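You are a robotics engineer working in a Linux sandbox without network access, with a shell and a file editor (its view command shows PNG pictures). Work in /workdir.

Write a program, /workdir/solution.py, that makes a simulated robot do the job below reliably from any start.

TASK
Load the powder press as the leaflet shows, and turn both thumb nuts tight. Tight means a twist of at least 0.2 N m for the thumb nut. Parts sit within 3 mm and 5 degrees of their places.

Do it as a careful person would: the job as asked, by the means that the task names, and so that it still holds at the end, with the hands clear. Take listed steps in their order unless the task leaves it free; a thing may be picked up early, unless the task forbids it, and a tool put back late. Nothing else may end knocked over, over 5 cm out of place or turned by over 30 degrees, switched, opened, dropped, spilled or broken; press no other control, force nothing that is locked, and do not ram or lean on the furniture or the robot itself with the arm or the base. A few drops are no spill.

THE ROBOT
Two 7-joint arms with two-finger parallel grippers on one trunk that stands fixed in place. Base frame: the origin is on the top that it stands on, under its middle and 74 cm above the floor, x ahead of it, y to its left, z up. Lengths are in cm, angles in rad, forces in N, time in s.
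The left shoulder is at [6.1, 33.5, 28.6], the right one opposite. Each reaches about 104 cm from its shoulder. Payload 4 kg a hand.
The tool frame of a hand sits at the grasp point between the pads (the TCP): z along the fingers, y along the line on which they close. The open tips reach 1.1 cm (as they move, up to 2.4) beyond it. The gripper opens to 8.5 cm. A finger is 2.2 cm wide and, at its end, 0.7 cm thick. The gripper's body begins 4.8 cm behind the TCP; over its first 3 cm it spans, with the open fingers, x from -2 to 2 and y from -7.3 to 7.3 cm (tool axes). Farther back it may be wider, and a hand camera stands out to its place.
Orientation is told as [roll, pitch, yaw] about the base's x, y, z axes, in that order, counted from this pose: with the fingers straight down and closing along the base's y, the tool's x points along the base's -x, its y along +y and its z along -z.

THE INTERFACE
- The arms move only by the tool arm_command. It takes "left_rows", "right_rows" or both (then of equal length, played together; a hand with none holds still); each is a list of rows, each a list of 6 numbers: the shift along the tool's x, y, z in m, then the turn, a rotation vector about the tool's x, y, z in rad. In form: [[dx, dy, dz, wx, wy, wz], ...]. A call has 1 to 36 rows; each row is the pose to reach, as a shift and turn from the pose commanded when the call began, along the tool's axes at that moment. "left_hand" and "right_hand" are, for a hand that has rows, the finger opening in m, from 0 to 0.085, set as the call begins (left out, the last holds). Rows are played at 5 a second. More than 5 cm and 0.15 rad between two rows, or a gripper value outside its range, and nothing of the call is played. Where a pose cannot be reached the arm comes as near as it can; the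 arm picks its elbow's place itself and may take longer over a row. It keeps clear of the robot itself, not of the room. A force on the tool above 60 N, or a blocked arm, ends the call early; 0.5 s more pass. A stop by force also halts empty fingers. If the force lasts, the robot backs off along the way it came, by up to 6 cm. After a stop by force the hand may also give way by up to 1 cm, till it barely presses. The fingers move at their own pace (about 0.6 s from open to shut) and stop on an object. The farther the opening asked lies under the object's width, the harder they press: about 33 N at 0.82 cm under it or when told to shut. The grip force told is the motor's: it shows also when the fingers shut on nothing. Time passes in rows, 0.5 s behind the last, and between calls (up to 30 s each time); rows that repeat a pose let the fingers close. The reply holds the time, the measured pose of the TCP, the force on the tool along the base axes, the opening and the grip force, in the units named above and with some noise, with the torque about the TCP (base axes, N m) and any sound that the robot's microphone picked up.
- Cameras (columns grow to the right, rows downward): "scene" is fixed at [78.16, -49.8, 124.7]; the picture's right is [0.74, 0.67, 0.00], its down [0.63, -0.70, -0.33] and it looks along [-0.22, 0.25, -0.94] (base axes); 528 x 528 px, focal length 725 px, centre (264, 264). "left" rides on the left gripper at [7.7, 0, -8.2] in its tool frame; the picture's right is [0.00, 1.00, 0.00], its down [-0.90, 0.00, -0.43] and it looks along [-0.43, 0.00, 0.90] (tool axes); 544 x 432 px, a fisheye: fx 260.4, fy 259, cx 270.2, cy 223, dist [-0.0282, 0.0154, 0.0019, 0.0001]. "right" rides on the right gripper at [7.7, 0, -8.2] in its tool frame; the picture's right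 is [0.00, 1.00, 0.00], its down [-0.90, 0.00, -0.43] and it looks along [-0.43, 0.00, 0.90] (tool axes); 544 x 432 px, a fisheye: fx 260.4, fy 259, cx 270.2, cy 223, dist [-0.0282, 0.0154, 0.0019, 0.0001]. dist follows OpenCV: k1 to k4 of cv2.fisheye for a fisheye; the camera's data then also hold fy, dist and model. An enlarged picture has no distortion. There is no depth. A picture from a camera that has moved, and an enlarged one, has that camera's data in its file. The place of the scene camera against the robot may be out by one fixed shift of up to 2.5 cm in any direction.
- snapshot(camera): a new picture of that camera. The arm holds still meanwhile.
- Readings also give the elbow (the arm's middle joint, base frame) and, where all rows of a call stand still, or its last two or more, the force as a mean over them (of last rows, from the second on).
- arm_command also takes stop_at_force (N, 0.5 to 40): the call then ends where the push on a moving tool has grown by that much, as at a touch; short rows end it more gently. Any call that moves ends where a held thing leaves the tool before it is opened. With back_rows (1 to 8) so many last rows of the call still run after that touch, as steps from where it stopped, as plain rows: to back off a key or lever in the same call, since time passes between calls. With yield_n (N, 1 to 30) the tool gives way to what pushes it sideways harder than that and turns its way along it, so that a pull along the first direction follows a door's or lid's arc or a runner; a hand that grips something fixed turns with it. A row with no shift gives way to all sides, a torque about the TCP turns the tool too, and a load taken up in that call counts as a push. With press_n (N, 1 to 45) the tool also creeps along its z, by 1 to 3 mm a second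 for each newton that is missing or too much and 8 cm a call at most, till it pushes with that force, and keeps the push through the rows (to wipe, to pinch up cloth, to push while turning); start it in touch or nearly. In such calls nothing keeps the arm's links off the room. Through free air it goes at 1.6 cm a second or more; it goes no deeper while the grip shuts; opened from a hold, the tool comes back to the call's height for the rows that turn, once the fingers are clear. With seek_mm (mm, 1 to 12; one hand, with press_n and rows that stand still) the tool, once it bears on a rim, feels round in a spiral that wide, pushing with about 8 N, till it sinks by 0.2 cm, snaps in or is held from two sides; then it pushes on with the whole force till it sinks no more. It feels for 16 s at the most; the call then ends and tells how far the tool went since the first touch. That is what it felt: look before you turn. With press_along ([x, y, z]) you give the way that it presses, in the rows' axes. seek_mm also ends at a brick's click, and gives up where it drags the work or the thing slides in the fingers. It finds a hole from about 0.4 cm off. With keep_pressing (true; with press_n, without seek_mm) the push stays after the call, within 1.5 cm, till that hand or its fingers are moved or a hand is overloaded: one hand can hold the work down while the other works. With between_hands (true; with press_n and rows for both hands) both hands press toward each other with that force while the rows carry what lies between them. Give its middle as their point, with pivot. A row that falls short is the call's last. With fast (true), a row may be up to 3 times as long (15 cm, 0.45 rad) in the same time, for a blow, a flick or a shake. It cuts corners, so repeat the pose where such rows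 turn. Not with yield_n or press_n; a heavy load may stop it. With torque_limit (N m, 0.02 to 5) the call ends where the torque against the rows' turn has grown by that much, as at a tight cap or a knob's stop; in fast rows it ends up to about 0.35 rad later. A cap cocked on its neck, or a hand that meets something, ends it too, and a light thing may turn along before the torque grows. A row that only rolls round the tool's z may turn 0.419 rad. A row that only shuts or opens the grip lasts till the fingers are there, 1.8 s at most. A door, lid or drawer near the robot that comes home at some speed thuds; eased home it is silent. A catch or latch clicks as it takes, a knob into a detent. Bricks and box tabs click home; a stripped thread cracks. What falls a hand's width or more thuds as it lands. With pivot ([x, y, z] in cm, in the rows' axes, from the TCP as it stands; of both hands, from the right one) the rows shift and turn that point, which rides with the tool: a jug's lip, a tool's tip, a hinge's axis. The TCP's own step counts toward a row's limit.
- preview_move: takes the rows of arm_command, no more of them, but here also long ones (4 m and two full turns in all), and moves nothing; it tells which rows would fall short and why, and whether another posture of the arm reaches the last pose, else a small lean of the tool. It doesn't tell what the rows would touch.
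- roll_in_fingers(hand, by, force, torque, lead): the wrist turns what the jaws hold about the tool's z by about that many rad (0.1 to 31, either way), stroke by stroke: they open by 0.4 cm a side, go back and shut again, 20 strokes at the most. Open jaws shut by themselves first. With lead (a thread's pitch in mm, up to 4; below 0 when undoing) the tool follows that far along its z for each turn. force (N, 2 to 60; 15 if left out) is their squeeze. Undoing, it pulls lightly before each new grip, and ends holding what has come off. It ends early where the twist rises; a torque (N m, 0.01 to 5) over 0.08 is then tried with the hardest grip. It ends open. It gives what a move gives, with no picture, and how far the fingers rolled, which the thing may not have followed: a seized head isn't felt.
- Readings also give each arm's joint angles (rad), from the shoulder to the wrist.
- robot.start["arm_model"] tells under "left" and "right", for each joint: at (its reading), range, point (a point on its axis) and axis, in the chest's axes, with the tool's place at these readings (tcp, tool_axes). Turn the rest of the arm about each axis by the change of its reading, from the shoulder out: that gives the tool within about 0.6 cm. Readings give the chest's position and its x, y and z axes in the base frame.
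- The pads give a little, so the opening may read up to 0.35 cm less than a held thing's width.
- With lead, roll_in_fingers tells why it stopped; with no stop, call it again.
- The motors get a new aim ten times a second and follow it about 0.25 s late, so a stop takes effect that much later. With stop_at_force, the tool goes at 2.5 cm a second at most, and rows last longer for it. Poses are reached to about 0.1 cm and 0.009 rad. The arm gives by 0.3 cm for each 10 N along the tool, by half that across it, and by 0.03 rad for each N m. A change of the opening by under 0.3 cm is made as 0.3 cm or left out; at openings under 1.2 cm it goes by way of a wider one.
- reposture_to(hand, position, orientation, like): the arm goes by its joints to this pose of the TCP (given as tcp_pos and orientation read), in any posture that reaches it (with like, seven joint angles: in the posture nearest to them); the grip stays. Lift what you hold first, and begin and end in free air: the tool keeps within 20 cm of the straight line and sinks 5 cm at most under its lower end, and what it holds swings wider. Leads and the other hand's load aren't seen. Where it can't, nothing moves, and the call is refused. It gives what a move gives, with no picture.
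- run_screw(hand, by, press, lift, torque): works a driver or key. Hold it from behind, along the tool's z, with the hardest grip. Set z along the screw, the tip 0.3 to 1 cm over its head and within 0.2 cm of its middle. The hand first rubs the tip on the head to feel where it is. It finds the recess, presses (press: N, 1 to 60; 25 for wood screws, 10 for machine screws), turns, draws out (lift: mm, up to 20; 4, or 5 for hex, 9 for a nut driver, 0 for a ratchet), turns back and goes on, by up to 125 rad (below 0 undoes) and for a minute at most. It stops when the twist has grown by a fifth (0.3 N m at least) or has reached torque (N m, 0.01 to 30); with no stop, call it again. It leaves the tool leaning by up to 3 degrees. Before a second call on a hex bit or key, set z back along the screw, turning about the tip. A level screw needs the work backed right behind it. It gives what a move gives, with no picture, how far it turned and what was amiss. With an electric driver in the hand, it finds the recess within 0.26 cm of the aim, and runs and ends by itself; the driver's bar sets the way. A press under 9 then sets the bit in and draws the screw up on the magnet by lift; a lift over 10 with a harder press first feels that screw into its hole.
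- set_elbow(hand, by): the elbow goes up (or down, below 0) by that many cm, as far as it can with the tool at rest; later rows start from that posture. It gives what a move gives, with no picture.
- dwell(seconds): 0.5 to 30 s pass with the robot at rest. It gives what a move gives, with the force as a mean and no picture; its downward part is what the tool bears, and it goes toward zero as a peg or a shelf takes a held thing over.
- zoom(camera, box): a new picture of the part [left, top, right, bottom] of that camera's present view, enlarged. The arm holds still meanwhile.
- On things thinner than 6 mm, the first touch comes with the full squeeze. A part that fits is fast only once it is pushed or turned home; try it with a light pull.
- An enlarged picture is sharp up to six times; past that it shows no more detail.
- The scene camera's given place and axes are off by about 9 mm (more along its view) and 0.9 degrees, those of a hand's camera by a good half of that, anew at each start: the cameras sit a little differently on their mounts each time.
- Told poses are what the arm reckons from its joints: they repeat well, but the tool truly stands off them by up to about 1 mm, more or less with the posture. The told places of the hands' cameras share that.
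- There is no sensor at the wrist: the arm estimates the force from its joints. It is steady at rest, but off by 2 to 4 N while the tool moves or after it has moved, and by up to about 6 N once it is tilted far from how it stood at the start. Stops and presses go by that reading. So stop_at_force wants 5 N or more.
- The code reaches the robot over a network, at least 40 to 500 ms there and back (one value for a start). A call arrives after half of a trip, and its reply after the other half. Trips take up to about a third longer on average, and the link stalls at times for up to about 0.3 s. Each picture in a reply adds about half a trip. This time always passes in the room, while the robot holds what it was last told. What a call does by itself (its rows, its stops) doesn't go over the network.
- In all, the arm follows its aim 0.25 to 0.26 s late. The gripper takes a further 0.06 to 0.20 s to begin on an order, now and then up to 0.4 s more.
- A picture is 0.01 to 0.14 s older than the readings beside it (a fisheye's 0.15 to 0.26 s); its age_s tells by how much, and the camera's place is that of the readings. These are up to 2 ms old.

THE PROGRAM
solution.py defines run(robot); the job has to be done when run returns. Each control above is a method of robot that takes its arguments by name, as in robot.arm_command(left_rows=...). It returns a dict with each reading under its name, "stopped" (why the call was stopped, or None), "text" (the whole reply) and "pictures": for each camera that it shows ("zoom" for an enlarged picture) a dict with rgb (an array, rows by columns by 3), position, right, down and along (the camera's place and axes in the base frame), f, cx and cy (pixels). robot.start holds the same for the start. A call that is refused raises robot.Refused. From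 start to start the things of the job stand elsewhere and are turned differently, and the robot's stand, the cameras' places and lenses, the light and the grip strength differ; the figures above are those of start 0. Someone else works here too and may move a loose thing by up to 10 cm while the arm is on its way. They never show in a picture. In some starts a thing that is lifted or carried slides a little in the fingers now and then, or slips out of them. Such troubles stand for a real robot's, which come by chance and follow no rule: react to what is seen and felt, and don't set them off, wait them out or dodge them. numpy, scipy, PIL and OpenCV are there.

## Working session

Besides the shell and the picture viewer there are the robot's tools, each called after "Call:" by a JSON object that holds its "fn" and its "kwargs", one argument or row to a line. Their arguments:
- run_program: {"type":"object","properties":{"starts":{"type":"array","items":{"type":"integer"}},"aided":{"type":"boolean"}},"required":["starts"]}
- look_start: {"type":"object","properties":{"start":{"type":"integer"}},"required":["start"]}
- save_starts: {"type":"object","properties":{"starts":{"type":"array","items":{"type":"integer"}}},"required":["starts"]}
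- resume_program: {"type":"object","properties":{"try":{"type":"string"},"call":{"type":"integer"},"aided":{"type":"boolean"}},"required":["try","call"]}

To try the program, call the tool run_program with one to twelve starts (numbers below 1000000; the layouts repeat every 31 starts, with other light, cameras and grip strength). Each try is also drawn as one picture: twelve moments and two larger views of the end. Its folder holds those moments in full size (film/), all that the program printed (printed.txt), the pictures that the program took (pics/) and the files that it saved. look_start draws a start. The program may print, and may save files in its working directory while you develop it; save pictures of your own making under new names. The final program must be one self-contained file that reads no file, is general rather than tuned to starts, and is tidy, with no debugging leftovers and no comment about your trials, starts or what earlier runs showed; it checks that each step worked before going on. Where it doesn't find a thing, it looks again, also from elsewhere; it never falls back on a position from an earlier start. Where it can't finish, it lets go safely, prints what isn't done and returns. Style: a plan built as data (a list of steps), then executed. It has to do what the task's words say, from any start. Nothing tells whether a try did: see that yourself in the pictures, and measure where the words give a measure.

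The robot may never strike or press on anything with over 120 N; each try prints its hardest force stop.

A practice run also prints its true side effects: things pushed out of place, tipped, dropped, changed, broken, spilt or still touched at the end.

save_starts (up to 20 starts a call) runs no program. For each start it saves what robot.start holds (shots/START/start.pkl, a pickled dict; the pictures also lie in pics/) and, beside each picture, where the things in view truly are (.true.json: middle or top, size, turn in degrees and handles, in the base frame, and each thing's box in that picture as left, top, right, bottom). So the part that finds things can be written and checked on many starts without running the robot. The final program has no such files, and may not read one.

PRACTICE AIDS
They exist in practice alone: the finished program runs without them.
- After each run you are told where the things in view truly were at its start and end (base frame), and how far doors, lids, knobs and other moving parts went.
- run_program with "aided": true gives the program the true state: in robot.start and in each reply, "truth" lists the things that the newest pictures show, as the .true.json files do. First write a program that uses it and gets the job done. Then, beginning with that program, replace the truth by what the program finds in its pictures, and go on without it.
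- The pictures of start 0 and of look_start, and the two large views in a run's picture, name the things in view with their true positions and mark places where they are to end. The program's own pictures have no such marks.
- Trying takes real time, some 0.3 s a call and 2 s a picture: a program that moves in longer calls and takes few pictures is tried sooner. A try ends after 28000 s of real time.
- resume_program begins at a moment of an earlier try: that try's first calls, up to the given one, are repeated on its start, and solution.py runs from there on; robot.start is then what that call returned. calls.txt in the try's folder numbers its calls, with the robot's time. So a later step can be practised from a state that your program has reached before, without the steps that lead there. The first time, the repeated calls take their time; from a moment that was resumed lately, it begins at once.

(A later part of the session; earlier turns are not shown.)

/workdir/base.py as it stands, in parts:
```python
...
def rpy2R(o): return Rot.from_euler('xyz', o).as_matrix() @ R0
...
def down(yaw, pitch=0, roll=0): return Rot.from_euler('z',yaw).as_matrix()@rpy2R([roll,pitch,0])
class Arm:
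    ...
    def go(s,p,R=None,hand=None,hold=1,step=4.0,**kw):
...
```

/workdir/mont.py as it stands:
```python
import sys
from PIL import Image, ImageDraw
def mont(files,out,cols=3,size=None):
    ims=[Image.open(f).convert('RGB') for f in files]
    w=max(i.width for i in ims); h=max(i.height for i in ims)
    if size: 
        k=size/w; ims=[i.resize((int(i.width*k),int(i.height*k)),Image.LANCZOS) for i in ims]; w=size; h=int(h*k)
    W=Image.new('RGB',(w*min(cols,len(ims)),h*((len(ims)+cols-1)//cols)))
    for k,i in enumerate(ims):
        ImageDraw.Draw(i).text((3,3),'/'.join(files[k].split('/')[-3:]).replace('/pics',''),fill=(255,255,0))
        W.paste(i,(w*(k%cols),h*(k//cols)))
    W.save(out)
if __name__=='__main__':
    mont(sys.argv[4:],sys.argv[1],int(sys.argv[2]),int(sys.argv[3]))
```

View /workdir/pics/m1.png

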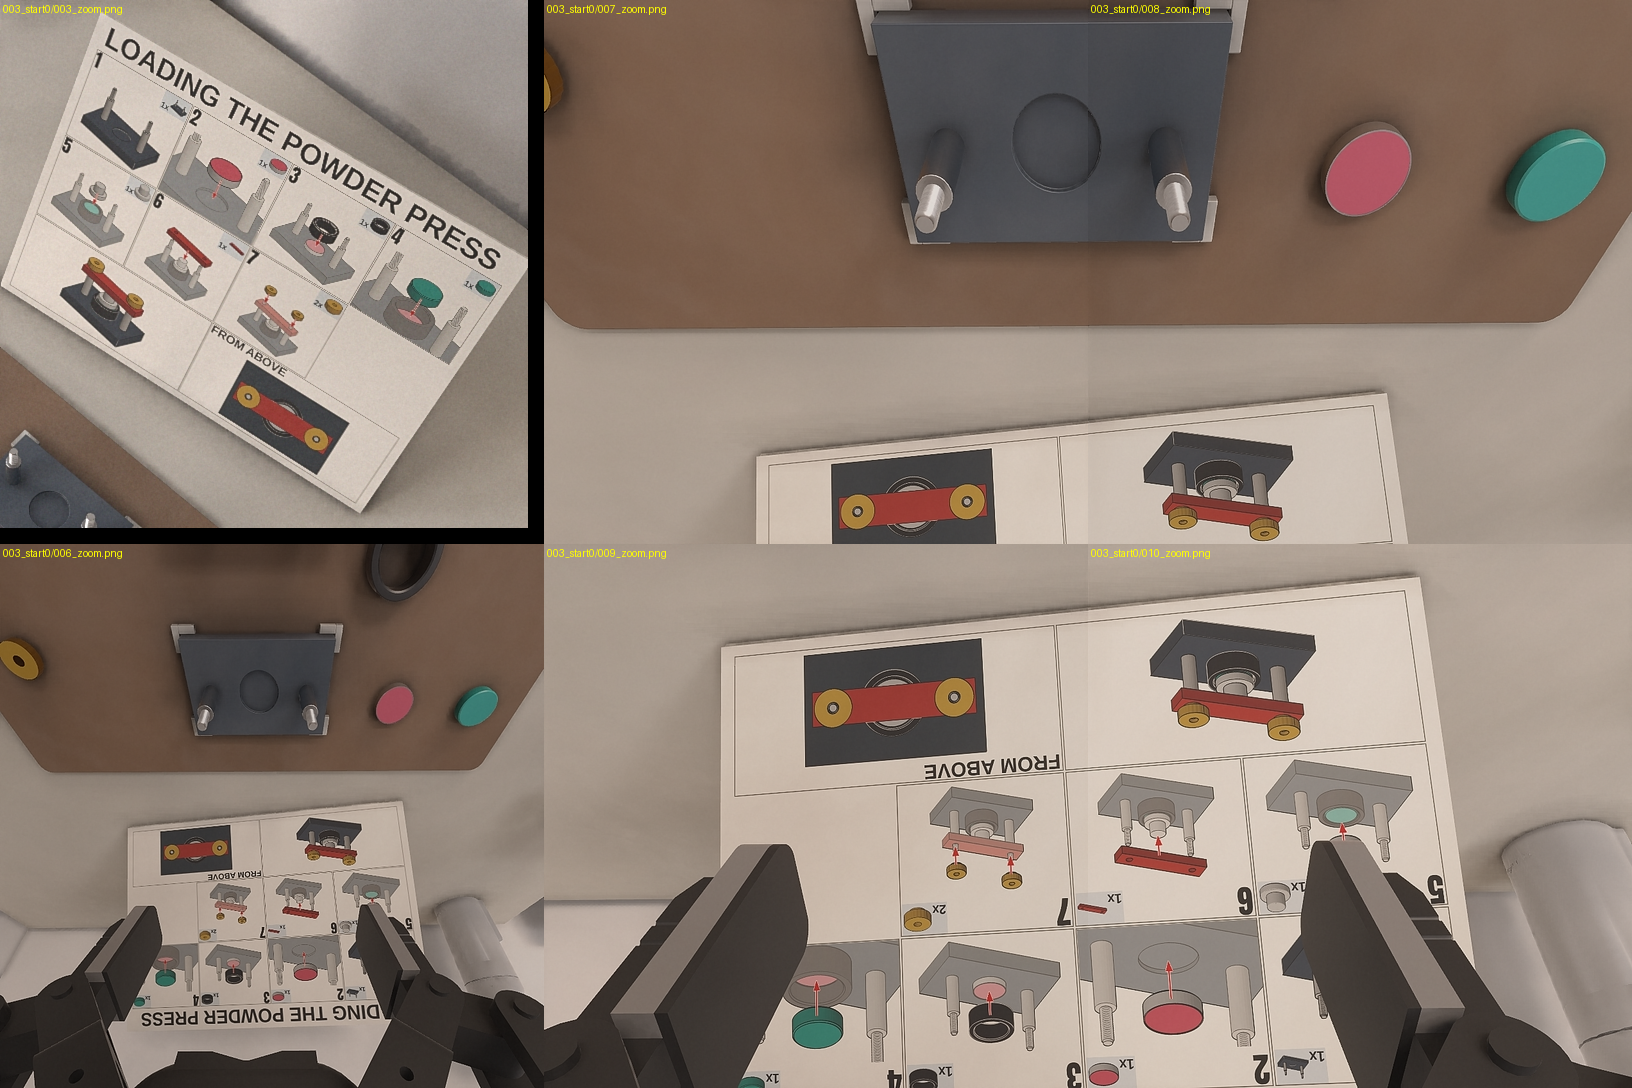

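View /workdir/pics/m2.png

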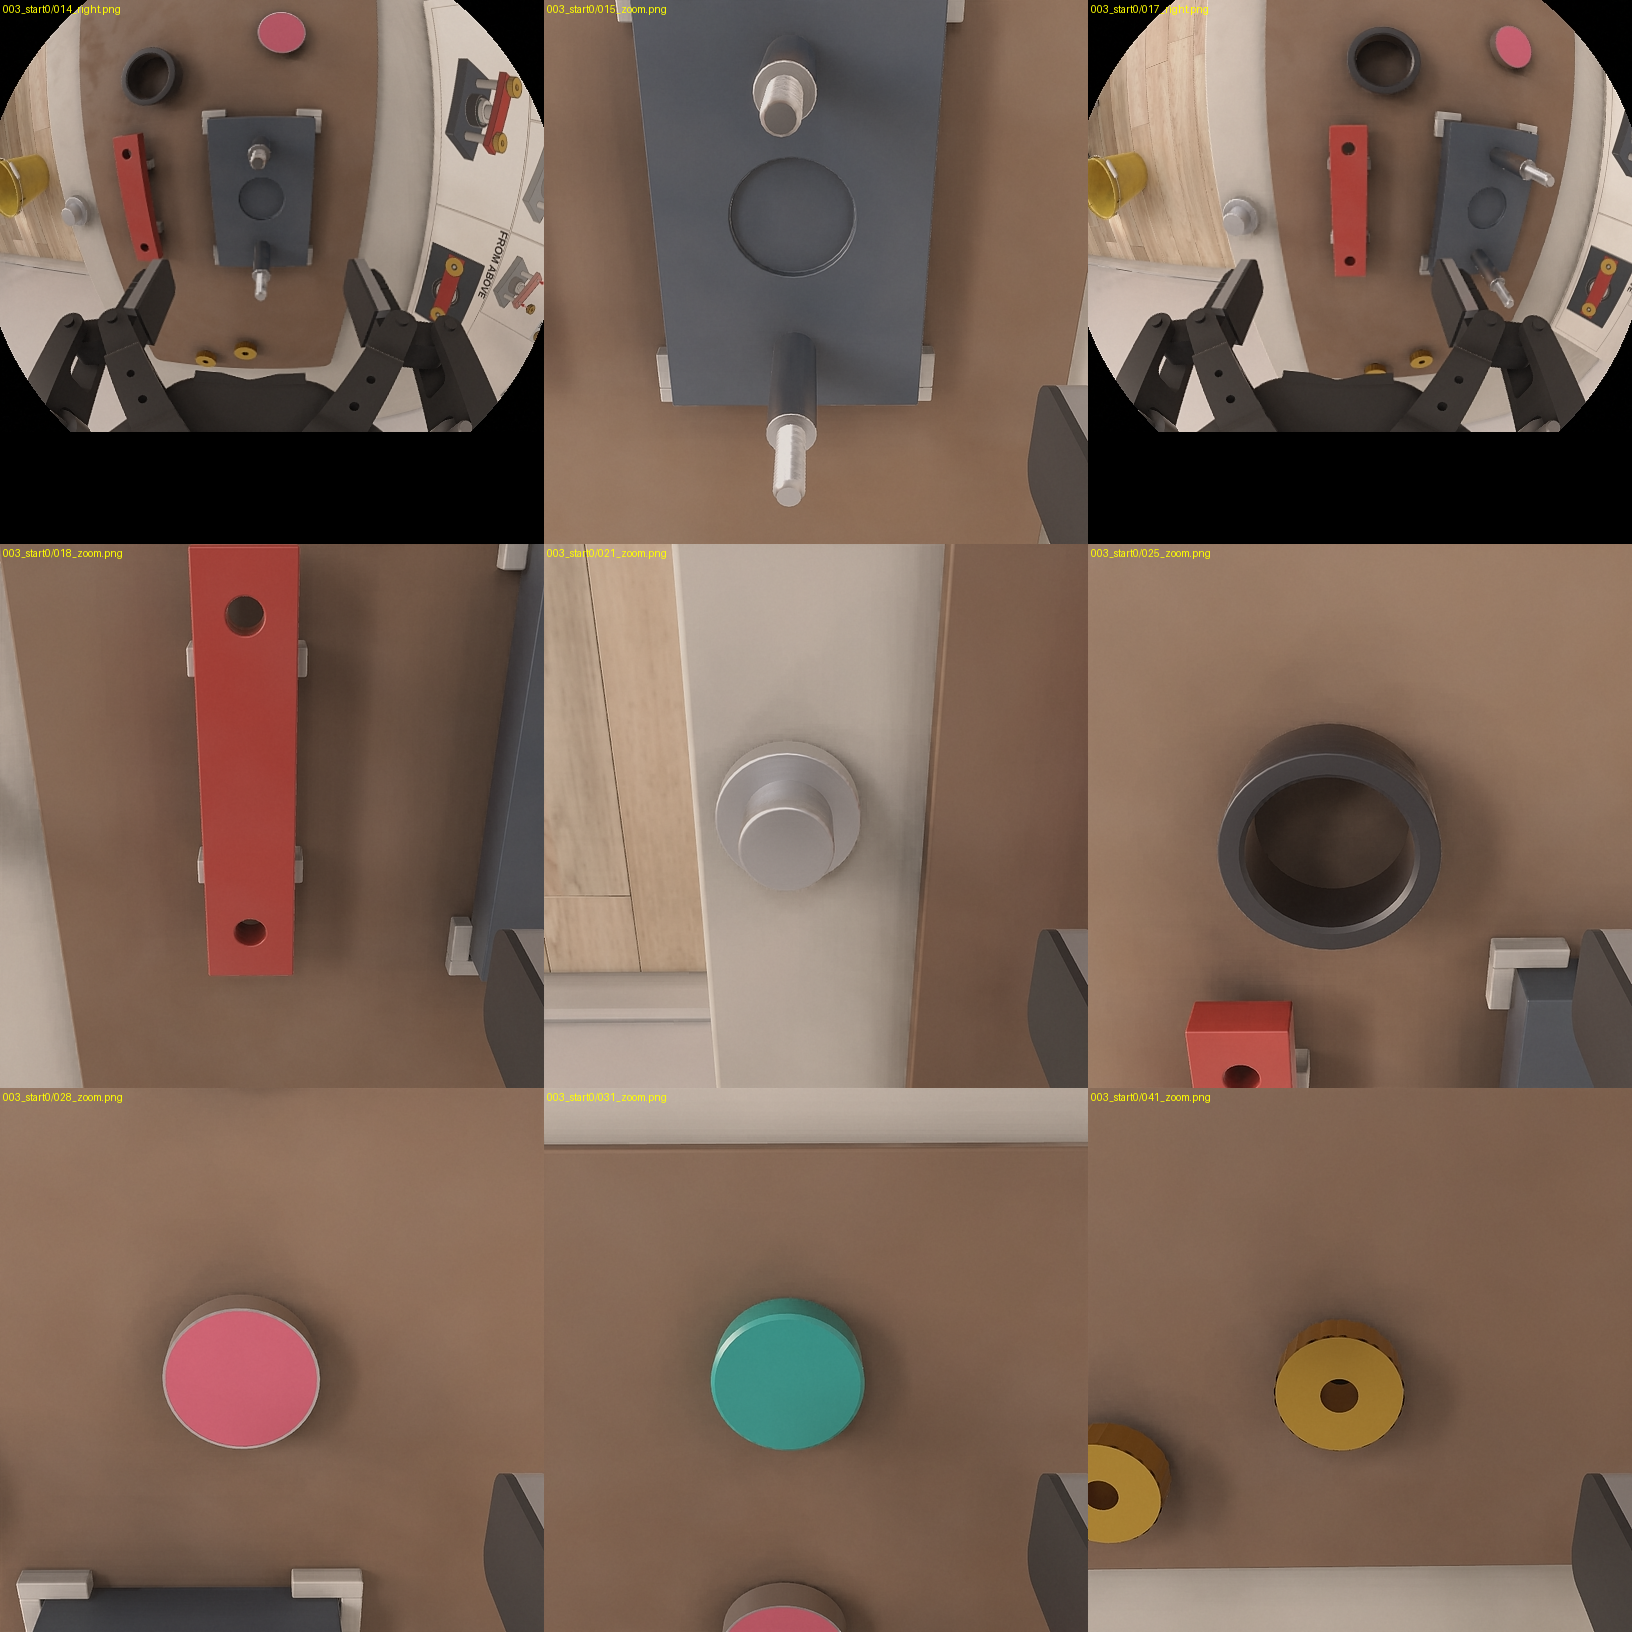

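```bash
cd /workdir; cat > kin.py <<'E'
import pickle, numpy as np
from base import *
np.set_printoptions(precision=3,suppress=True,linewidth=160)
M=[];Q=[]
for s in range(31):
    d=pickle.load(open(f'shots/{s}/start.pkl','rb'))
    for side in ['right']:
        R=rpy2R(d[side+'_orientation']);p=np.array(d[side+'_tcp_pos']);c=d['pictures'][side]
        C=np.c_[c['right'],c['down'],c['along']]
        M.append(np.r_[R.T@(c['position']-p),(R.T@C).ravel()])
    print(s,d['right_joint angles'],d['right_elbow'],d['right_orientation'],d['left_elbow'],d['left_orientation'],c['f'],c['cx'],c['cy'])
M=np.array(M);print(M.mean(0));print(M.std(0))
E
python3 kin.py; cat runs/003_start0/pics/015_zoom.json; cat runs/003_start0/pics/014_right.json
```

```text
0 [0.021, 0.513, 0.738, 1.333, -0.34, 1.421, -2.44] [27.02, -33.3, 65.01] [-0.002, -0.002, 0.0] [27.6, 28.01, 64.31] [0.0, -0.001, 0.0] 260.4 270.2 223.0
1 [0.169, 0.45, 0.902, 1.304, -0.349, 1.548, -2.45] [24.61, -30.61, 66.32] [0.0, -0.002, 0.0] [25.6, 26.81, 65.29] [-0.002, -0.001, 0.002] 260.4 270.2 223.0
2 [0.293, 0.504, 0.874, 1.524, -0.394, 1.299, -2.517] [26.11, -27.7, 65.2] [0.0, 0.0, 0.0] [27.39, 20.91, 62.8] [-0.002, 0.0, 0.0] 260.4 270.2 223.0
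3 [-0.003, 0.461, 0.67, 1.478, -0.291, 1.302, -2.442] [25.1, -33.7, 66.11] [0.0, 0.0, 0.0] [30.39, 21.69, 60.91] [0.0, -0.002, 0.0] 260.4 270.2 223.0
4 [0.223, 0.511, 0.86, 1.482, -0.393, 1.326, -2.473] [26.69, -29.11, 65.02] [0.0, 0.0, 0.0] [21.68, 18.81, 65.01] [0.0, 0.0, 0.0] 260.4 270.2 223.0
5 [0.293, 0.517, 0.934, 1.457, -0.419, 1.375, -2.48] [26.6, -27.59, 64.88] [0.0, -0.002, 0.002] [29.02, 23.61, 62.5] [0.0, 0.0, -0.002] 260.4 270.2 223.0
6 [0.696, 0.454, 1.257, 1.557, -0.433, 1.447, -2.555] [21.2, -21.59, 66.09] [0.0, 0.0, 0.002] [30.1, 26.11, 62.41] [0.0, 0.0, 0.002] 260.4 270.2 223.0
7 [0.426, 0.304, 1.026, 1.717, -0.267, 1.278, -2.482] [18.21, -28.41, 68.62] [0.0, 0.006, 0.0] [29.49, 23.2, 62.11] [0.0, 0.0, 0.0] 260.4 270.2 223.0
8 [0.257, 0.529, 0.906, 1.447, -0.417, 1.365, -2.475] [27.09, -28.3, 64.71] [-0.002, -0.002, 0.0] [30.52, 21.21, 60.7] [0.0, 0.0, 0.0] 260.4 270.2 223.0
9 [0.312, 0.311, 0.976, 1.449, -0.257, 1.517, -2.487] [19.01, -29.7, 68.51] [0.0, -0.002, 0.0] [21.0, 19.51, 65.49] [0.0, -0.002, 0.002] 260.4 270.2 223.0
10 [0.358, 0.422, 0.96, 1.552, -0.351, 1.349, -2.505] [22.91, -27.49, 66.7] [0.0, -0.002, 0.0] [27.71, 27.8, 64.3] [0.0, 0.005, 0.002] 260.4 270.2 223.0
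11 [0.03, 0.087, 0.44, 1.684, -0.038, 1.381, -2.728] [10.0, -33.5, 70.5] [0.002, 0.002, -0.003] [29.4, 25.01, 62.6] [0.0, 0.0, 0.0] 260.4 270.2 223.0
12 [-0.007, 0.291, 0.665, 1.676, -0.188, 1.241, -2.428] [18.4, -33.82, 68.81] [0.0, 0.0, 0.0] [21.72, 20.91, 65.72] [0.0, 0.0, 0.0] 260.4 270.2 223.0
13 [0.607, 0.473, 1.215, 1.504, -0.443, 1.468, -2.522] [22.69, -22.6, 65.8] [-0.002, -0.003, 0.001] [21.9, 20.51, 65.5] [0.0, 0.002, 0.0] 260.4 270.2 223.0
14 [0.309, 0.496, 1.038, 1.337, -0.422, 1.539, -2.456] [25.81, -27.6, 65.29] [0.0, 0.0, 0.0] [28.69, 23.9, 62.8] [0.002, 0.002, -0.002] 260.4 270.2 223.0
15 [0.494, 0.457, 1.168, 1.372, -0.419, 1.576, -2.512] [23.31, -24.7, 66.09] [-0.001, -0.001, 0.0] [29.99, 26.2, 62.51] [0.0, 0.0, -0.002] 260.4 270.2 223.0
16 [0.621, 0.428, 1.103, 1.614, -0.391, 1.34, -2.604] [21.19, -23.28, 66.59] [0.0, -0.002, 0.0] [22.3, 19.69, 65.09] [0.0, 0.0, 0.0] 260.4 270.2 223.0
17 [0.099, 0.464, 0.806, 1.342, -0.33, 1.47, -2.457] [25.2, -31.8, 66.01] [-0.002, -0.002, -0.001] [30.19, 27.0, 62.48] [-0.002, 0.0, 0.002] 260.4 270.2 223.0
18 [0.623, 0.367, 1.299, 1.51, -0.353, 1.531, -2.471] [19.31, -24.71, 67.61] [0.0, 0.0, -0.001] [28.51, 23.4, 62.9] [0.0, -0.002, 0.002] 260.4 270.2 223.0
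19 [0.955, 0.323, 1.686, 1.689, -0.321, 1.496, -2.381] [15.11, -22.4, 68.28] [0.002, 0.002, -0.002] [21.1, 15.71, 63.79] [0.0, -0.002, -0.002] 260.4 270.2 223.0
20 [1.892, -0.686, 1.328, 1.838, 0.663, 1.513, 2.464] [15.21, -57.51, 61.5] [0.0, 0.0, -0.002] [21.5, 19.12, 65.21] [0.0, 0.0, 0.0] 260.4 270.2 223.0
21 [0.623, 0.579, 1.339, 1.632, -0.574, 1.393, -2.358] [25.71, -20.11, 63.4] [0.002, -0.002, -0.002] [29.4, 25.51, 62.71] [0.0, 0.0, -0.002] 260.4 270.2 223.0
22 [0.78, 0.445, 1.501, 1.719, -0.449, 1.407, -2.351] [20.09, -20.68, 66.31] [-0.002, 0.0, -0.002] [29.7, 27.2, 62.91] [0.002, 0.002, 0.0] 260.4 270.2 223.0
23 [0.45, 0.447, 1.175, 1.354, -0.41, 1.6, -2.47] [23.23, -25.69, 66.28] [0.0, -0.002, -0.002] [25.9, 26.5, 65.11] [0.0, -0.002, 0.0] 260.4 270.2 223.0
24 [0.59, 0.396, 1.044, 1.473, -0.344, 1.466, -2.684] [20.41, -24.4, 67.21] [0.0, -0.002, 0.0] [29.0, 26.32, 63.18] [0.0, 0.0, 0.002] 260.4 270.2 223.0
25 [0.164, 0.195, 0.723, 1.726, -0.136, 1.271, -2.552] [14.6, -32.31, 69.8] [0.002, 0.0, 0.0] [24.1, 23.39, 65.29] [-0.002, -0.002, 0.0] 260.4 270.2 223.0
26 [-0.806, 0.576, -1.482, 1.517, 0.574, 1.567, 2.48] [20.69, -49.9, 64.19] [0.0, 0.0, -0.003] [27.48, 28.78, 64.5] [0.0, 0.0, -0.002] 260.4 270.2 223.0
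27 [0.456, 0.374, 0.956, 1.648, -0.318, 1.286, -2.583] [20.49, -26.81, 67.61] [0.002, 0.0, -0.002] [22.49, 19.31, 64.8] [0.0, 0.0, 0.0] 260.4 270.2 223.0
28 [0.476, 0.379, 1.004, 1.663, -0.333, 1.283, -2.55] [20.7, -26.4, 67.47] [0.002, -0.002, 0.0] [23.89, 23.99, 65.61] [0.0, 0.0, 0.0] 260.4 270.2 223.0
29 [0.267, 0.415, 0.81, 1.611, -0.312, 1.25, -2.545] [23.01, -29.1, 66.92] [0.0, 0.0, -0.002] [22.4, 20.98, 65.38] [0.0, 0.0, 0.0] 260.4 270.2 223.0
30 [0.367, 0.506, 0.962, 1.497, -0.421, 1.354, -2.517] [25.82, -26.31, 65.11] [0.0, -0.002, 0.0] [30.5, 19.5, 59.97] [-0.002, 0.002, 0.0] 260.4 270.2 223.0
[ 7.692 -0.009 -8.106  0.    -0.903 -0.43   1.     0.     0.     0.    -0.43   0.903]
[0.059 0.058 0.017 0.001 0.    0.001 0.    0.001 0.001 0.001 0.001 0.   ]
{"position": [42.61, -14.2, 22.19], "right": [-0.0057, 1.0, 0.0036], "down": [0.9024, 0.0036, 0.4307], "along": [0.4307, 0.0058, -0.9024], "f": 713.7, "cx": 272.3, "cy": 281.8, "age_s": 0.197}{"position": [42.61, -14.2, 22.19], "right": [-0.0057, 1.0, 0.0035], "down": [0.9025, 0.0036, 0.4307], "along": [0.4306, 0.0056, -0.9025], "f": 260.4, "cx": 270.2, "cy": 223.0, "fy": 259.0, "dist": [-0.0282, 0.0154, 0.0019, 0.0001], "model": "fisheye", "age_s": 0.217}
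```

```bash
cd /workdir; cat >> base.py <<'E'
LOG=[]
def keep(o,tag=''):
    d={k:v for k,v in o.items() if k!='pictures'}; d['tag']=tag
    d['pictures']=o.get('pictures',{}); LOG.append(d); return o
def dump(): pickle.dump(LOG,open('log.pkl','wb'))
def project(c,P):
    d=np.array(P,float)-c['position']; x,y,z=d@c['right'],d@c['down'],d@c['along']
    if c.get('model')=='fisheye':
        r=np.hypot(x,y); th=np.arctan2(r,z); k=c['dist']
        td=th*(1+k[0]*th**2+k[1]*th**4+k[2]*th**6+k[3]*th**8)
        return np.array([c['cx']+c['f']*td*x/r,c['cy']+c['fy']*td*y/r])
    return np.array([c['cx']+c['f']*x/z,c['cy']+c['f']*y/z])
def look(A,P,half,tag):
    R=rpy2R(A.last['right_orientation']);p=np.array(A.last['right_tcp_pos'])
    C=R@np.array([[0,-.903,-.43],[1,0,0],[0,-.43,.903]])
    c=dict(A.r.start['pictures']['right']); c.update(position=p+R@[7.7,0,-8.1],right=C[:,0],down=C[:,1],along=C[:,2])
    u,v=project(c,P)
    u=np.clip(u,half,544-half); v=np.clip(v,half,432-half)
    o=A.r.zoom(camera='right',box=[int(u-half),int(v-half),int(u+half),int(v+half)])
    o['pose']=(p,R); o['grip']=A.last['right_grip_width']
    return keep(o,tag)
def brief(o):
    print({k.replace('right_',''):v for k,v in o.items() if k not in('text','pictures','truth','pose') and not k.startswith(('left','chest'))})
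E
cat > e2.py <<'E'
def run(robot):
    L=Arm(robot,'left'); A=Arm(robot,'right')
    o=L.go([50,20,42]); print(o['left_elbow'],o['stopped'])
    B=np.array([50.5,-14.2,0])
    A.go(B+[0,-10,24])
    for k,yaw in enumerate(np.radians([0,45,90,135,180,225,270])):
        for z in ((20,13) if k%2==0 else (13,20)):
            o=A.go(B+[0,0,z],down(yaw),hold=2); print(yaw,z,o['right_joint angles'],o['right_tcp_pos'],o['right_orientation'],o['stopped'])
            look(A,B+[0,0,4.5],100 if z>15 else 130,'bed')
    A.go(B+[0,-10,24],down(np.pi))
    # leaflet, upright
    A.go([50,-2,36],down(-np.pi/2+2*np.pi,0.9)); keep(robot.snapshot(camera='right'),'leaf')
    for b in ([130,40,290,200],[250,40,410,200],[130,140,290,300],[250,140,410,300]):
        robot.zoom(camera='right',box=b)
    A.go([62,-22,24],down(np.pi))
    for w in (8.5,5,3.6,2.6,0):
        A.go([62,-22,4.5],down(np.pi),hand=w,hold=3)
        brief(A.last)
        keep(robot.snapshot(camera='right'),'fingers')
        o=A.go([62,-22,1],step=0.15,hold=0,stop_at_force=6); print(w,o['text'])
        o=robot.dwell(seconds=0.5); brief(o)
    A.go([62,-22,10])
    dump()
E
cat base.py e2.py > solution.py
```

```text
(no output)
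```

Call:
{"fn": "run_program", "kwargs": {
  "starts": [0],
  "aided": true
}}

```text
start 0: the program ran to its end; ended at 74 s after 59 calls; force stops 0; side effects: none; picture: runs/004_start0/film.png
truly, at the start (base frame, cm): blush powder pan middle [36.5, -12.6, 1.3], turned -87.0 degrees; guide ring middle [39.5, -23.3, 1.8], turned 8.0 degrees; pressing tile middle [27.7, -12.3, 1.4], turned -18.0 degrees; plunger middle [52.0, -35.7, 1.2], turned -30.0 degrees; press bridge middle [50.5, -25.7, 2.4], turned 0.0 degrees; thumb nut middle [74.8, -22.7, 1.6], turned 73.0 degrees; thumb nut middle [72.1, -16.8, 1.6], turned 118.0 degrees; press leaflet middle [50.0, 13.1, 13.3], turned 7.0 degrees; press bed middle [50.5, -14.2, 5.1], turned 0.0 degrees; brown work board middle [50.5, -18.2, 0.9], turned 0.0 degrees
truly, at the end (base frame, cm): blush powder pan middle [36.5, -12.6, 1.3], turned -87.0 degrees; guide ring middle [39.5, -23.3, 1.8], turned 8.0 degrees; pressing tile middle [27.7, -12.3, 1.4], turned -18.0 degrees; plunger middle [52.0, -35.7, 1.2], turned -30.0 degrees; press bridge middle [50.5, -25.7, 2.4], turned 0.0 degrees; thumb nut middle [74.8, -22.7, 1.6], turned 73.0 degrees; thumb nut middle [72.1, -16.8, 1.6], turned 118.0 degrees; brown work board middle [50.5, -18.2, 0.9], turned 0.0 degrees; press bed middle [50.5, -14.2, 5.1], turned 0.0 degrees; press leaflet middle [50.0, 13.1, 13.3], turned 7.0 degrees
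5
right_finger_force: 0.0
right_joint angles: [0.344, 0.916, 0.283, 1.377, -0.29, 0.89, 0.021]
right_elbow: [37.69, -22.2, 54.12]
right joints allow a turn about the tool's z of: [3.491, -3.84]
chest position: [0.0, -0.01, 28.58]
chest axes: [[1.0, 0.0, 0.0], [0.0, 1.0, 0.0], [0.0, 0.0, 1.0]]
stopped in row 13 (right hand): the force on the tool changed by as much as was asked; the commanded pose now lies on the row's line, as far along as the tool got
{'stopped': None, 'clock': 66.9, 'tcp_pos': [62.02, -21.97, 3.17], 'orientation': [0.0, 0.0, -3.138], 'contact_force': [1.0, -0.7, 0.8], 'mean force': [0.78, -0.83, 0.99], 'ft_torque': [0.13, 0.12, 0.1], 'grip_width': 2.65, 'finger_force': 0.1, 'joint angles': [0.344, 0.916, 0.283, 1.377, -0.29, 0.89, 0.021], 'elbow': [37.69, -22.2, 54.12]}
{'stopped': None, 'clock': 68.2, 'tcp_pos': [61.98, -21.98, 4.5], 'orientation': [-0.002, 0.003, 3.14], 'contact_force': [0.8, -0.3, -0.2], 'mean force': [0.85, -0.26, -0.55], 'ft_torque': [-0.13, 0.08, 0.0], 'grip_width': 0.0, 'finger_force': 24.9, 'joint angles': [0.347, 0.894, 0.288, 1.375, -0.284, 0.909, 0.012], 'elbow': [37.09, -22.28, 54.8], "right joints allow a turn about the tool's z of": [3.491, -3.84]}
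0 clock: 71.4
left_tcp_pos: [49.98, 20.01, 42.01]
left_orientation: [0.0, 0.0, 0.0]
left_contact_force: [0.2, 0.5, -0.2]
left_ft_torque: [-0.05, 0.13, 0.2]
left_grip_width: 8.5
left_finger_force: 0.1
left_joint angles: [-0.145, 0.456, -0.803, 1.033, 0.33, 1.768, 2.604]
left_elbow: [23.8, 36.27, 66.59]
right_tcp_pos: [62.03, -22.01, 3.17]
right_orientation: [-0.002, 0.002, 3.14]
right_contact_force: [1.3, -0.6, 0.7]
right_ft_torque: [-0.18, 0.01, 0.0]
right_grip_width: 0.0
right_finger_force: 25.2
right_joint angles: [0.342, 0.915, 0.281, 1.379, -0.29, 0.887, 0.016]
right_elbow: [37.69, -22.28, 54.11]
right joints allow a turn about the tool's z of: [3.491, -3.84]
chest position: [0.0, -0.01, 28.58]
chest axes: [[1.0, 0.0, 0.0], [0.0, 1.0, 0.0], [0.0, 0.0, 1.0]]
stopped in row 12 (right hand): the force on the tool changed by as much as was asked; the commanded pose now lies on the row's line, as far along as the tool got
{'stopped': None, 'clock': 72.4, 'tcp_pos': [62.03, -22.01, 3.17], 'orientation': [-0.002, 0.002, 3.14], 'contact_force': [1.4, -0.5, 0.2], 'mean force': [1.31, -0.6, 0.4], 'ft_torque': [-0.2, 0.03, -0.01], 'grip_width': 0.0, 'finger_force': 24.4, 'joint angles': [0.342, 0.915, 0.281, 1.381, -0.29, 0.885, 0.016], 'elbow': [37.69, -22.28, 54.11]}
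```

```bash
cd /workdir; grep -v '^left\|^right\|^chest' runs/004_start0/printed.txt | cut -c1-260; ls runs/004_start0; P=runs/004_start0/pics; ls $P/*.png | tr '\n' ' '
python3 - <<'E'
import pickle,numpy as np
np.set_printoptions(precision=4,suppress=True,linewidth=160)
from scipy.spatial.transform import Rotation as Rot
L=pickle.load(open('runs/004_start0/log.pkl','rb'))
C0=None
for d in L:
    if d['tag']=='bed':
        c=d['pictures']['zoom'];p,R=d['pose']
        C=R.T@np.c_[c['right'],c['down'],c['along']]
        if C0 is None: C0=C; print(d.keys())
        print(R.T@(c['position']-p),Rot.from_matrix(C0.T@C).as_rotvec(),c['f'],c['cx'],c['cy'])
E
```

```text
[23.8, 36.41, 66.61] None
0.0 20 [1.005, 0.667, 1.026, 1.567, -0.59, 1.244, -3.023] [50.47, -14.16, 20.02] [-0.002, -0.002, 0.0] None
0.0 13 [1.0, 0.782, 1.019, 1.669, -0.73, 1.119, -2.911] [50.47, -14.14, 13.03] [-0.002, -0.002, 0.0] None
0.7853981633974483 13 [0.901, 0.703, 0.819, 1.663, -0.585, 1.035, -2.248] [50.48, -14.17, 13.07] [0.002, -0.002, 0.785] None
0.7853981633974483 20 [0.93, 0.613, 0.874, 1.564, -0.496, 1.199, -2.32] [50.48, -14.17, 20.09] [0.002, -0.002, 0.783] None
1.5707963267948966 20 [0.813, 0.562, 0.665, 1.553, -0.367, 1.157, -1.648] [50.56, -14.18, 20.07] [0.004, 0.002, 1.568] None
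1.5707963267948966 13 [0.798, 0.653, 0.635, 1.662, -0.452, 0.979, -1.576] [50.43, -14.17, 13.06] [0.0, -0.002, 1.569] None
2.356194490192345 13 [0.665, 0.616, 0.419, 1.649, -0.297, 0.942, -0.922] [50.46, -14.21, 13.09] [0.003, -0.002, 2.358] None
2.356194490192345 20 [0.684, 0.522, 0.447, 1.555, -0.244, 1.117, -0.967] [50.48, -14.22, 20.09] [-0.002, 0.0, 2.358] None
3.141592653589793 20 [0.557, 0.51, 0.246, 1.545, -0.129, 1.107, -0.288] [50.51, -14.2, 20.08] [0.003, -0.002, 3.138] None
3.141592653589793 13 [0.56, 0.6, 0.248, 1.648, -0.173, 0.918, -0.253] [50.49, -14.23, 13.03] [0.003, 0.0, 3.138] None
3.9269908169872414 13 [0.415, 0.595, 0.028, 1.641, -0.019, 0.908, 0.403] [50.53, -14.23, 13.04] [0.0, -0.002, -2.358] None
3.9269908169872414 20 [0.414, 0.504, 0.024, 1.539, -0.012, 1.1, 0.396] [50.51, -14.18, 20.11] [0.0, -0.002, -2.358] None
4.71238898038469 20 [0.302, 0.513, -0.143, 1.536, 0.077, 1.098, 1.107] [50.52, -14.19, 20.06] [-0.002, 0.001, -1.571] None
4.71238898038469 13 [0.307, 0.602, -0.14, 1.637, 0.098, 0.908, 1.087] [50.49, -14.18, 13.08] [0.0, 0.001, -1.573] None
{'stopped': None, 'clock': 43.4, 'tcp_pos': [61.96, -21.97, 4.55], 'orientation': [0.0, 0.0, -3.14], 'contact_force': [-1.0, 0.3, 0.6], 'mean force': [-0.74, 0.01, -0.1], 'ft_torque': [-0.09, -0.47, -0.01], 'grip_width': 8.5, 'finger_force': 0.1, 'joint angles
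8.5 clock: 48.5
stopped in row 22 (right hand): the force on the tool changed by as much as was asked; the commanded pose now lies on the row's line, as far along as the tool got
{'stopped': None, 'clock': 49.6, 'tcp_pos': [61.98, -21.93, 1.86], 'orientation': [0.0, 0.0, -3.14], 'contact_force': [-0.5, 0.4, 0.7], 'mean force': [-0.47, 0.29, 0.7], 'ft_torque': [-0.12, -0.1, 0.12], 'grip_width': 8.5, 'finger_force': 0.0, 'joint angles': 
{'stopped': None, 'clock': 50.9, 'tcp_pos': [62.02, -22.01, 4.49], 'orientation': [0.0, 0.0, -3.14], 'contact_force': [0.0, -0.6, 2.1], 'mean force': [0.05, -0.29, 2.35], 'ft_torque': [0.1, -0.19, -0.09], 'grip_width': 5.03, 'finger_force': 0.1, 'joint angles'
5 clock: 54.7
stopped in row 16 (right hand): the force on the tool changed by as much as was asked; the commanded pose now lies on the row's line, as far along as the tool got
{'stopped': None, 'clock': 55.8, 'tcp_pos': [62.02, -22.03, 2.87], 'orientation': [0.0, 0.0, -3.14], 'contact_force': [0.1, -1.5, 0.0], 'mean force': [-0.1, -1.64, 0.18], 'ft_torque': [0.16, -0.09, -0.02], 'grip_width': 5.03, 'finger_force': 0.1, 'joint angles
{'stopped': None, 'clock': 57.1, 'tcp_pos': [61.99, -21.96, 4.49], 'orientation': [0.0, 0.0, 3.136], 'contact_force': [0.7, 0.3, -1.4], 'mean force': [0.29, 0.0, -1.15], 'ft_torque': [-0.13, -0.13, 0.06], 'grip_width': 3.59, 'finger_force': 0.0, 'joint angles'
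3.6 clock: 60.3
stopped in row 13 (right hand): the force on the tool changed by as much as was asked; the commanded pose now lies on the row's line, as far along as the tool got
{'stopped': None, 'clock': 61.3, 'tcp_pos': [62.05, -21.99, 3.08], 'orientation': [0.0, 0.0, 3.136], 'contact_force': [-0.5, 0.1, 1.0], 'mean force': [-0.47, 0.08, 1.11], 'ft_torque': [0.02, -0.29, 0.17], 'grip_width': 3.63, 'finger_force': 0.0, 'joint angles'
{'stopped': None, 'clock': 62.7, 'tcp_pos': [62.01, -21.95, 4.5], 'orientation': [0.0, 0.0, -3.138], 'contact_force': [0.5, 0.2, 0.3], 'mean force': [0.82, 0.22, 0.29], 'ft_torque': [-0.06, 0.06, 0.14], 'grip_width': 2.65, 'finger_force': 0.0, 'joint angles': 
2.6 clock: 65.8
stopped in row 13 (right hand): the force on the tool changed by as much as was asked; the commanded pose now lies on the row's line, as far along as the tool got
{'stopped': None, 'clock': 66.9, 'tcp_pos': [62.02, -21.97, 3.17], 'orientation': [0.0, 0.0, -3.138], 'contact_force': [1.0, -0.7, 0.8], 'mean force': [0.78, -0.83, 0.99], 'ft_torque': [0.13, 0.12, 0.1], 'grip_width': 2.65, 'finger_force': 0.1, 'joint angles':
{'stopped': None, 'clock': 68.2, 'tcp_pos': [61.98, -21.98, 4.5], 'orientation': [-0.002, 0.003, 3.14], 'contact_force': [0.8, -0.3, -0.2], 'mean force': [0.85, -0.26, -0.55], 'ft_torque': [-0.13, 0.08, 0.0], 'grip_width': 0.0, 'finger_force': 24.9, 'joint ang
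0 clock: 71.4
stopped in row 12 (right hand): the force on the tool changed by as much as was asked; the commanded pose now lies on the row's line, as far along as the tool got
{'stopped': None, 'clock': 72.4, 'tcp_pos': [62.03, -22.01, 3.17], 'orientation': [-0.002, 0.002, 3.14], 'contact_force': [1.4, -0.5, 0.2], 'mean force': [1.31, -0.6, 0.4], 'ft_torque': [-0.2, 0.03, -0.01], 'grip_width': 0.0, 'finger_force': 24.4, 'joint angle
calls.txt
film
film.png
log.pkl
pics
printed.txt
solution.py
runs/004_start0/pics/000_left.png runs/004_start0/pics/000_right.png runs/004_start0/pics/000_scene.png runs/004_start0/pics/005_zoom.png runs/004_start0/pics/007_zoom.png runs/004_start0/pics/009_zoom.png runs/004_start0/pics/012_zoom.png runs/004_start0/pics/014_zoom.png runs/004_start0/pics/016_zoom.png runs/004_start0/pics/019_zoom.png runs/004_start0/pics/021_zoom.png runs/004_start0/pics/023_zoom.png runs/004_start0/pics/026_zoom.png runs/004_start0/pics/028_zoom.png runs/004_start0/pics/030_zoom.png runs/004_start0/pics/033_zoom.png runs/004_start0/pics/035_zoom.png runs/004_start0/pics/039_right.png runs/004_start0/pics/040_zoom.png runs/004_start0/pics/041_zoom.png runs/004_start0/pics/042_zoom.png runs/004_start0/pics/043_zoom.png runs/004_start0/pics/047_right.png runs/004_start0/pics/052_right.png runs/004_start0/pics/057_right.png runs/004_start0/pics/062_right.png runs/004_start0/pics/067_right.png dict_keys(['stopped', 'text', '2.30 times; it has an f, cx and cy of its own', 'truth', 'pose', 'grip', 'tag', 'pictures'])
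[ 7.7738  0.0138 -8.1056] [-0. -0. -0.] 600.2 272.4 372.3
[ 7.7638  0.0038 -8.0956] [-0.0001  0.0002 -0.    ] 440.7 274.8 279.5
[ 7.7267  0.0909 -8.0953] [-0.     -0.0023 -0.0004] 440.7 275.0 282.2
[ 7.7479  0.04   -8.0954] [ 0.0002 -0.0016 -0.0012] 598.8 275.5 375.1
[ 7.6964  0.1009 -8.0943] [-0.001  -0.0028 -0.0008] 600.2 272.4 372.3
[ 7.694   0.0962 -8.1054] [-0.0007 -0.0015 -0.0004] 440.7 275.0 282.2
[ 7.6488  0.0522 -8.0852] [-0.0005 -0.0016 -0.0011] 440.7 275.0 282.2
[ 7.6366  0.0542 -8.0801] [-0.0005 -0.001   0.0005] 600.2 272.4 372.3
[ 7.6038  0.0069 -8.1052] [ 0.0017 -0.0016  0.0001] 600.2 275.5 372.3
[ 7.5999 -0.023  -8.0901] [-0.     -0.0015  0.0004] 440.7 274.8 279.5
[ 7.6275 -0.0916 -8.1053] [ 0.0002 -0.0018 -0.    ] 440.7 275.0 282.2
[ 7.6135 -0.035  -8.0952] [ 0.0011 -0.0016  0.0004] 600.2 272.4 372.3
[ 7.6881 -0.0978 -8.1021] [ 0.0011 -0.0002  0.0009] 600.2 272.4 372.3
[ 7.7079 -0.097  -8.1023] [ 0.0011 -0.0015 -0.0009] 441.4 272.4 279.5
```

```bash
cd /workdir; P=runs/004_start0/pics; python3 mont.py pics/m1.png 3 0 $P/039_right.png $P/040_zoom.png $P/041_zoom.png $P/057_right.png $P/042_zoom.png $P/043_zoom.png $P/005_zoom.png $P/016_zoom.png $P/021_zoom.png
```

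```text
(no output)
```

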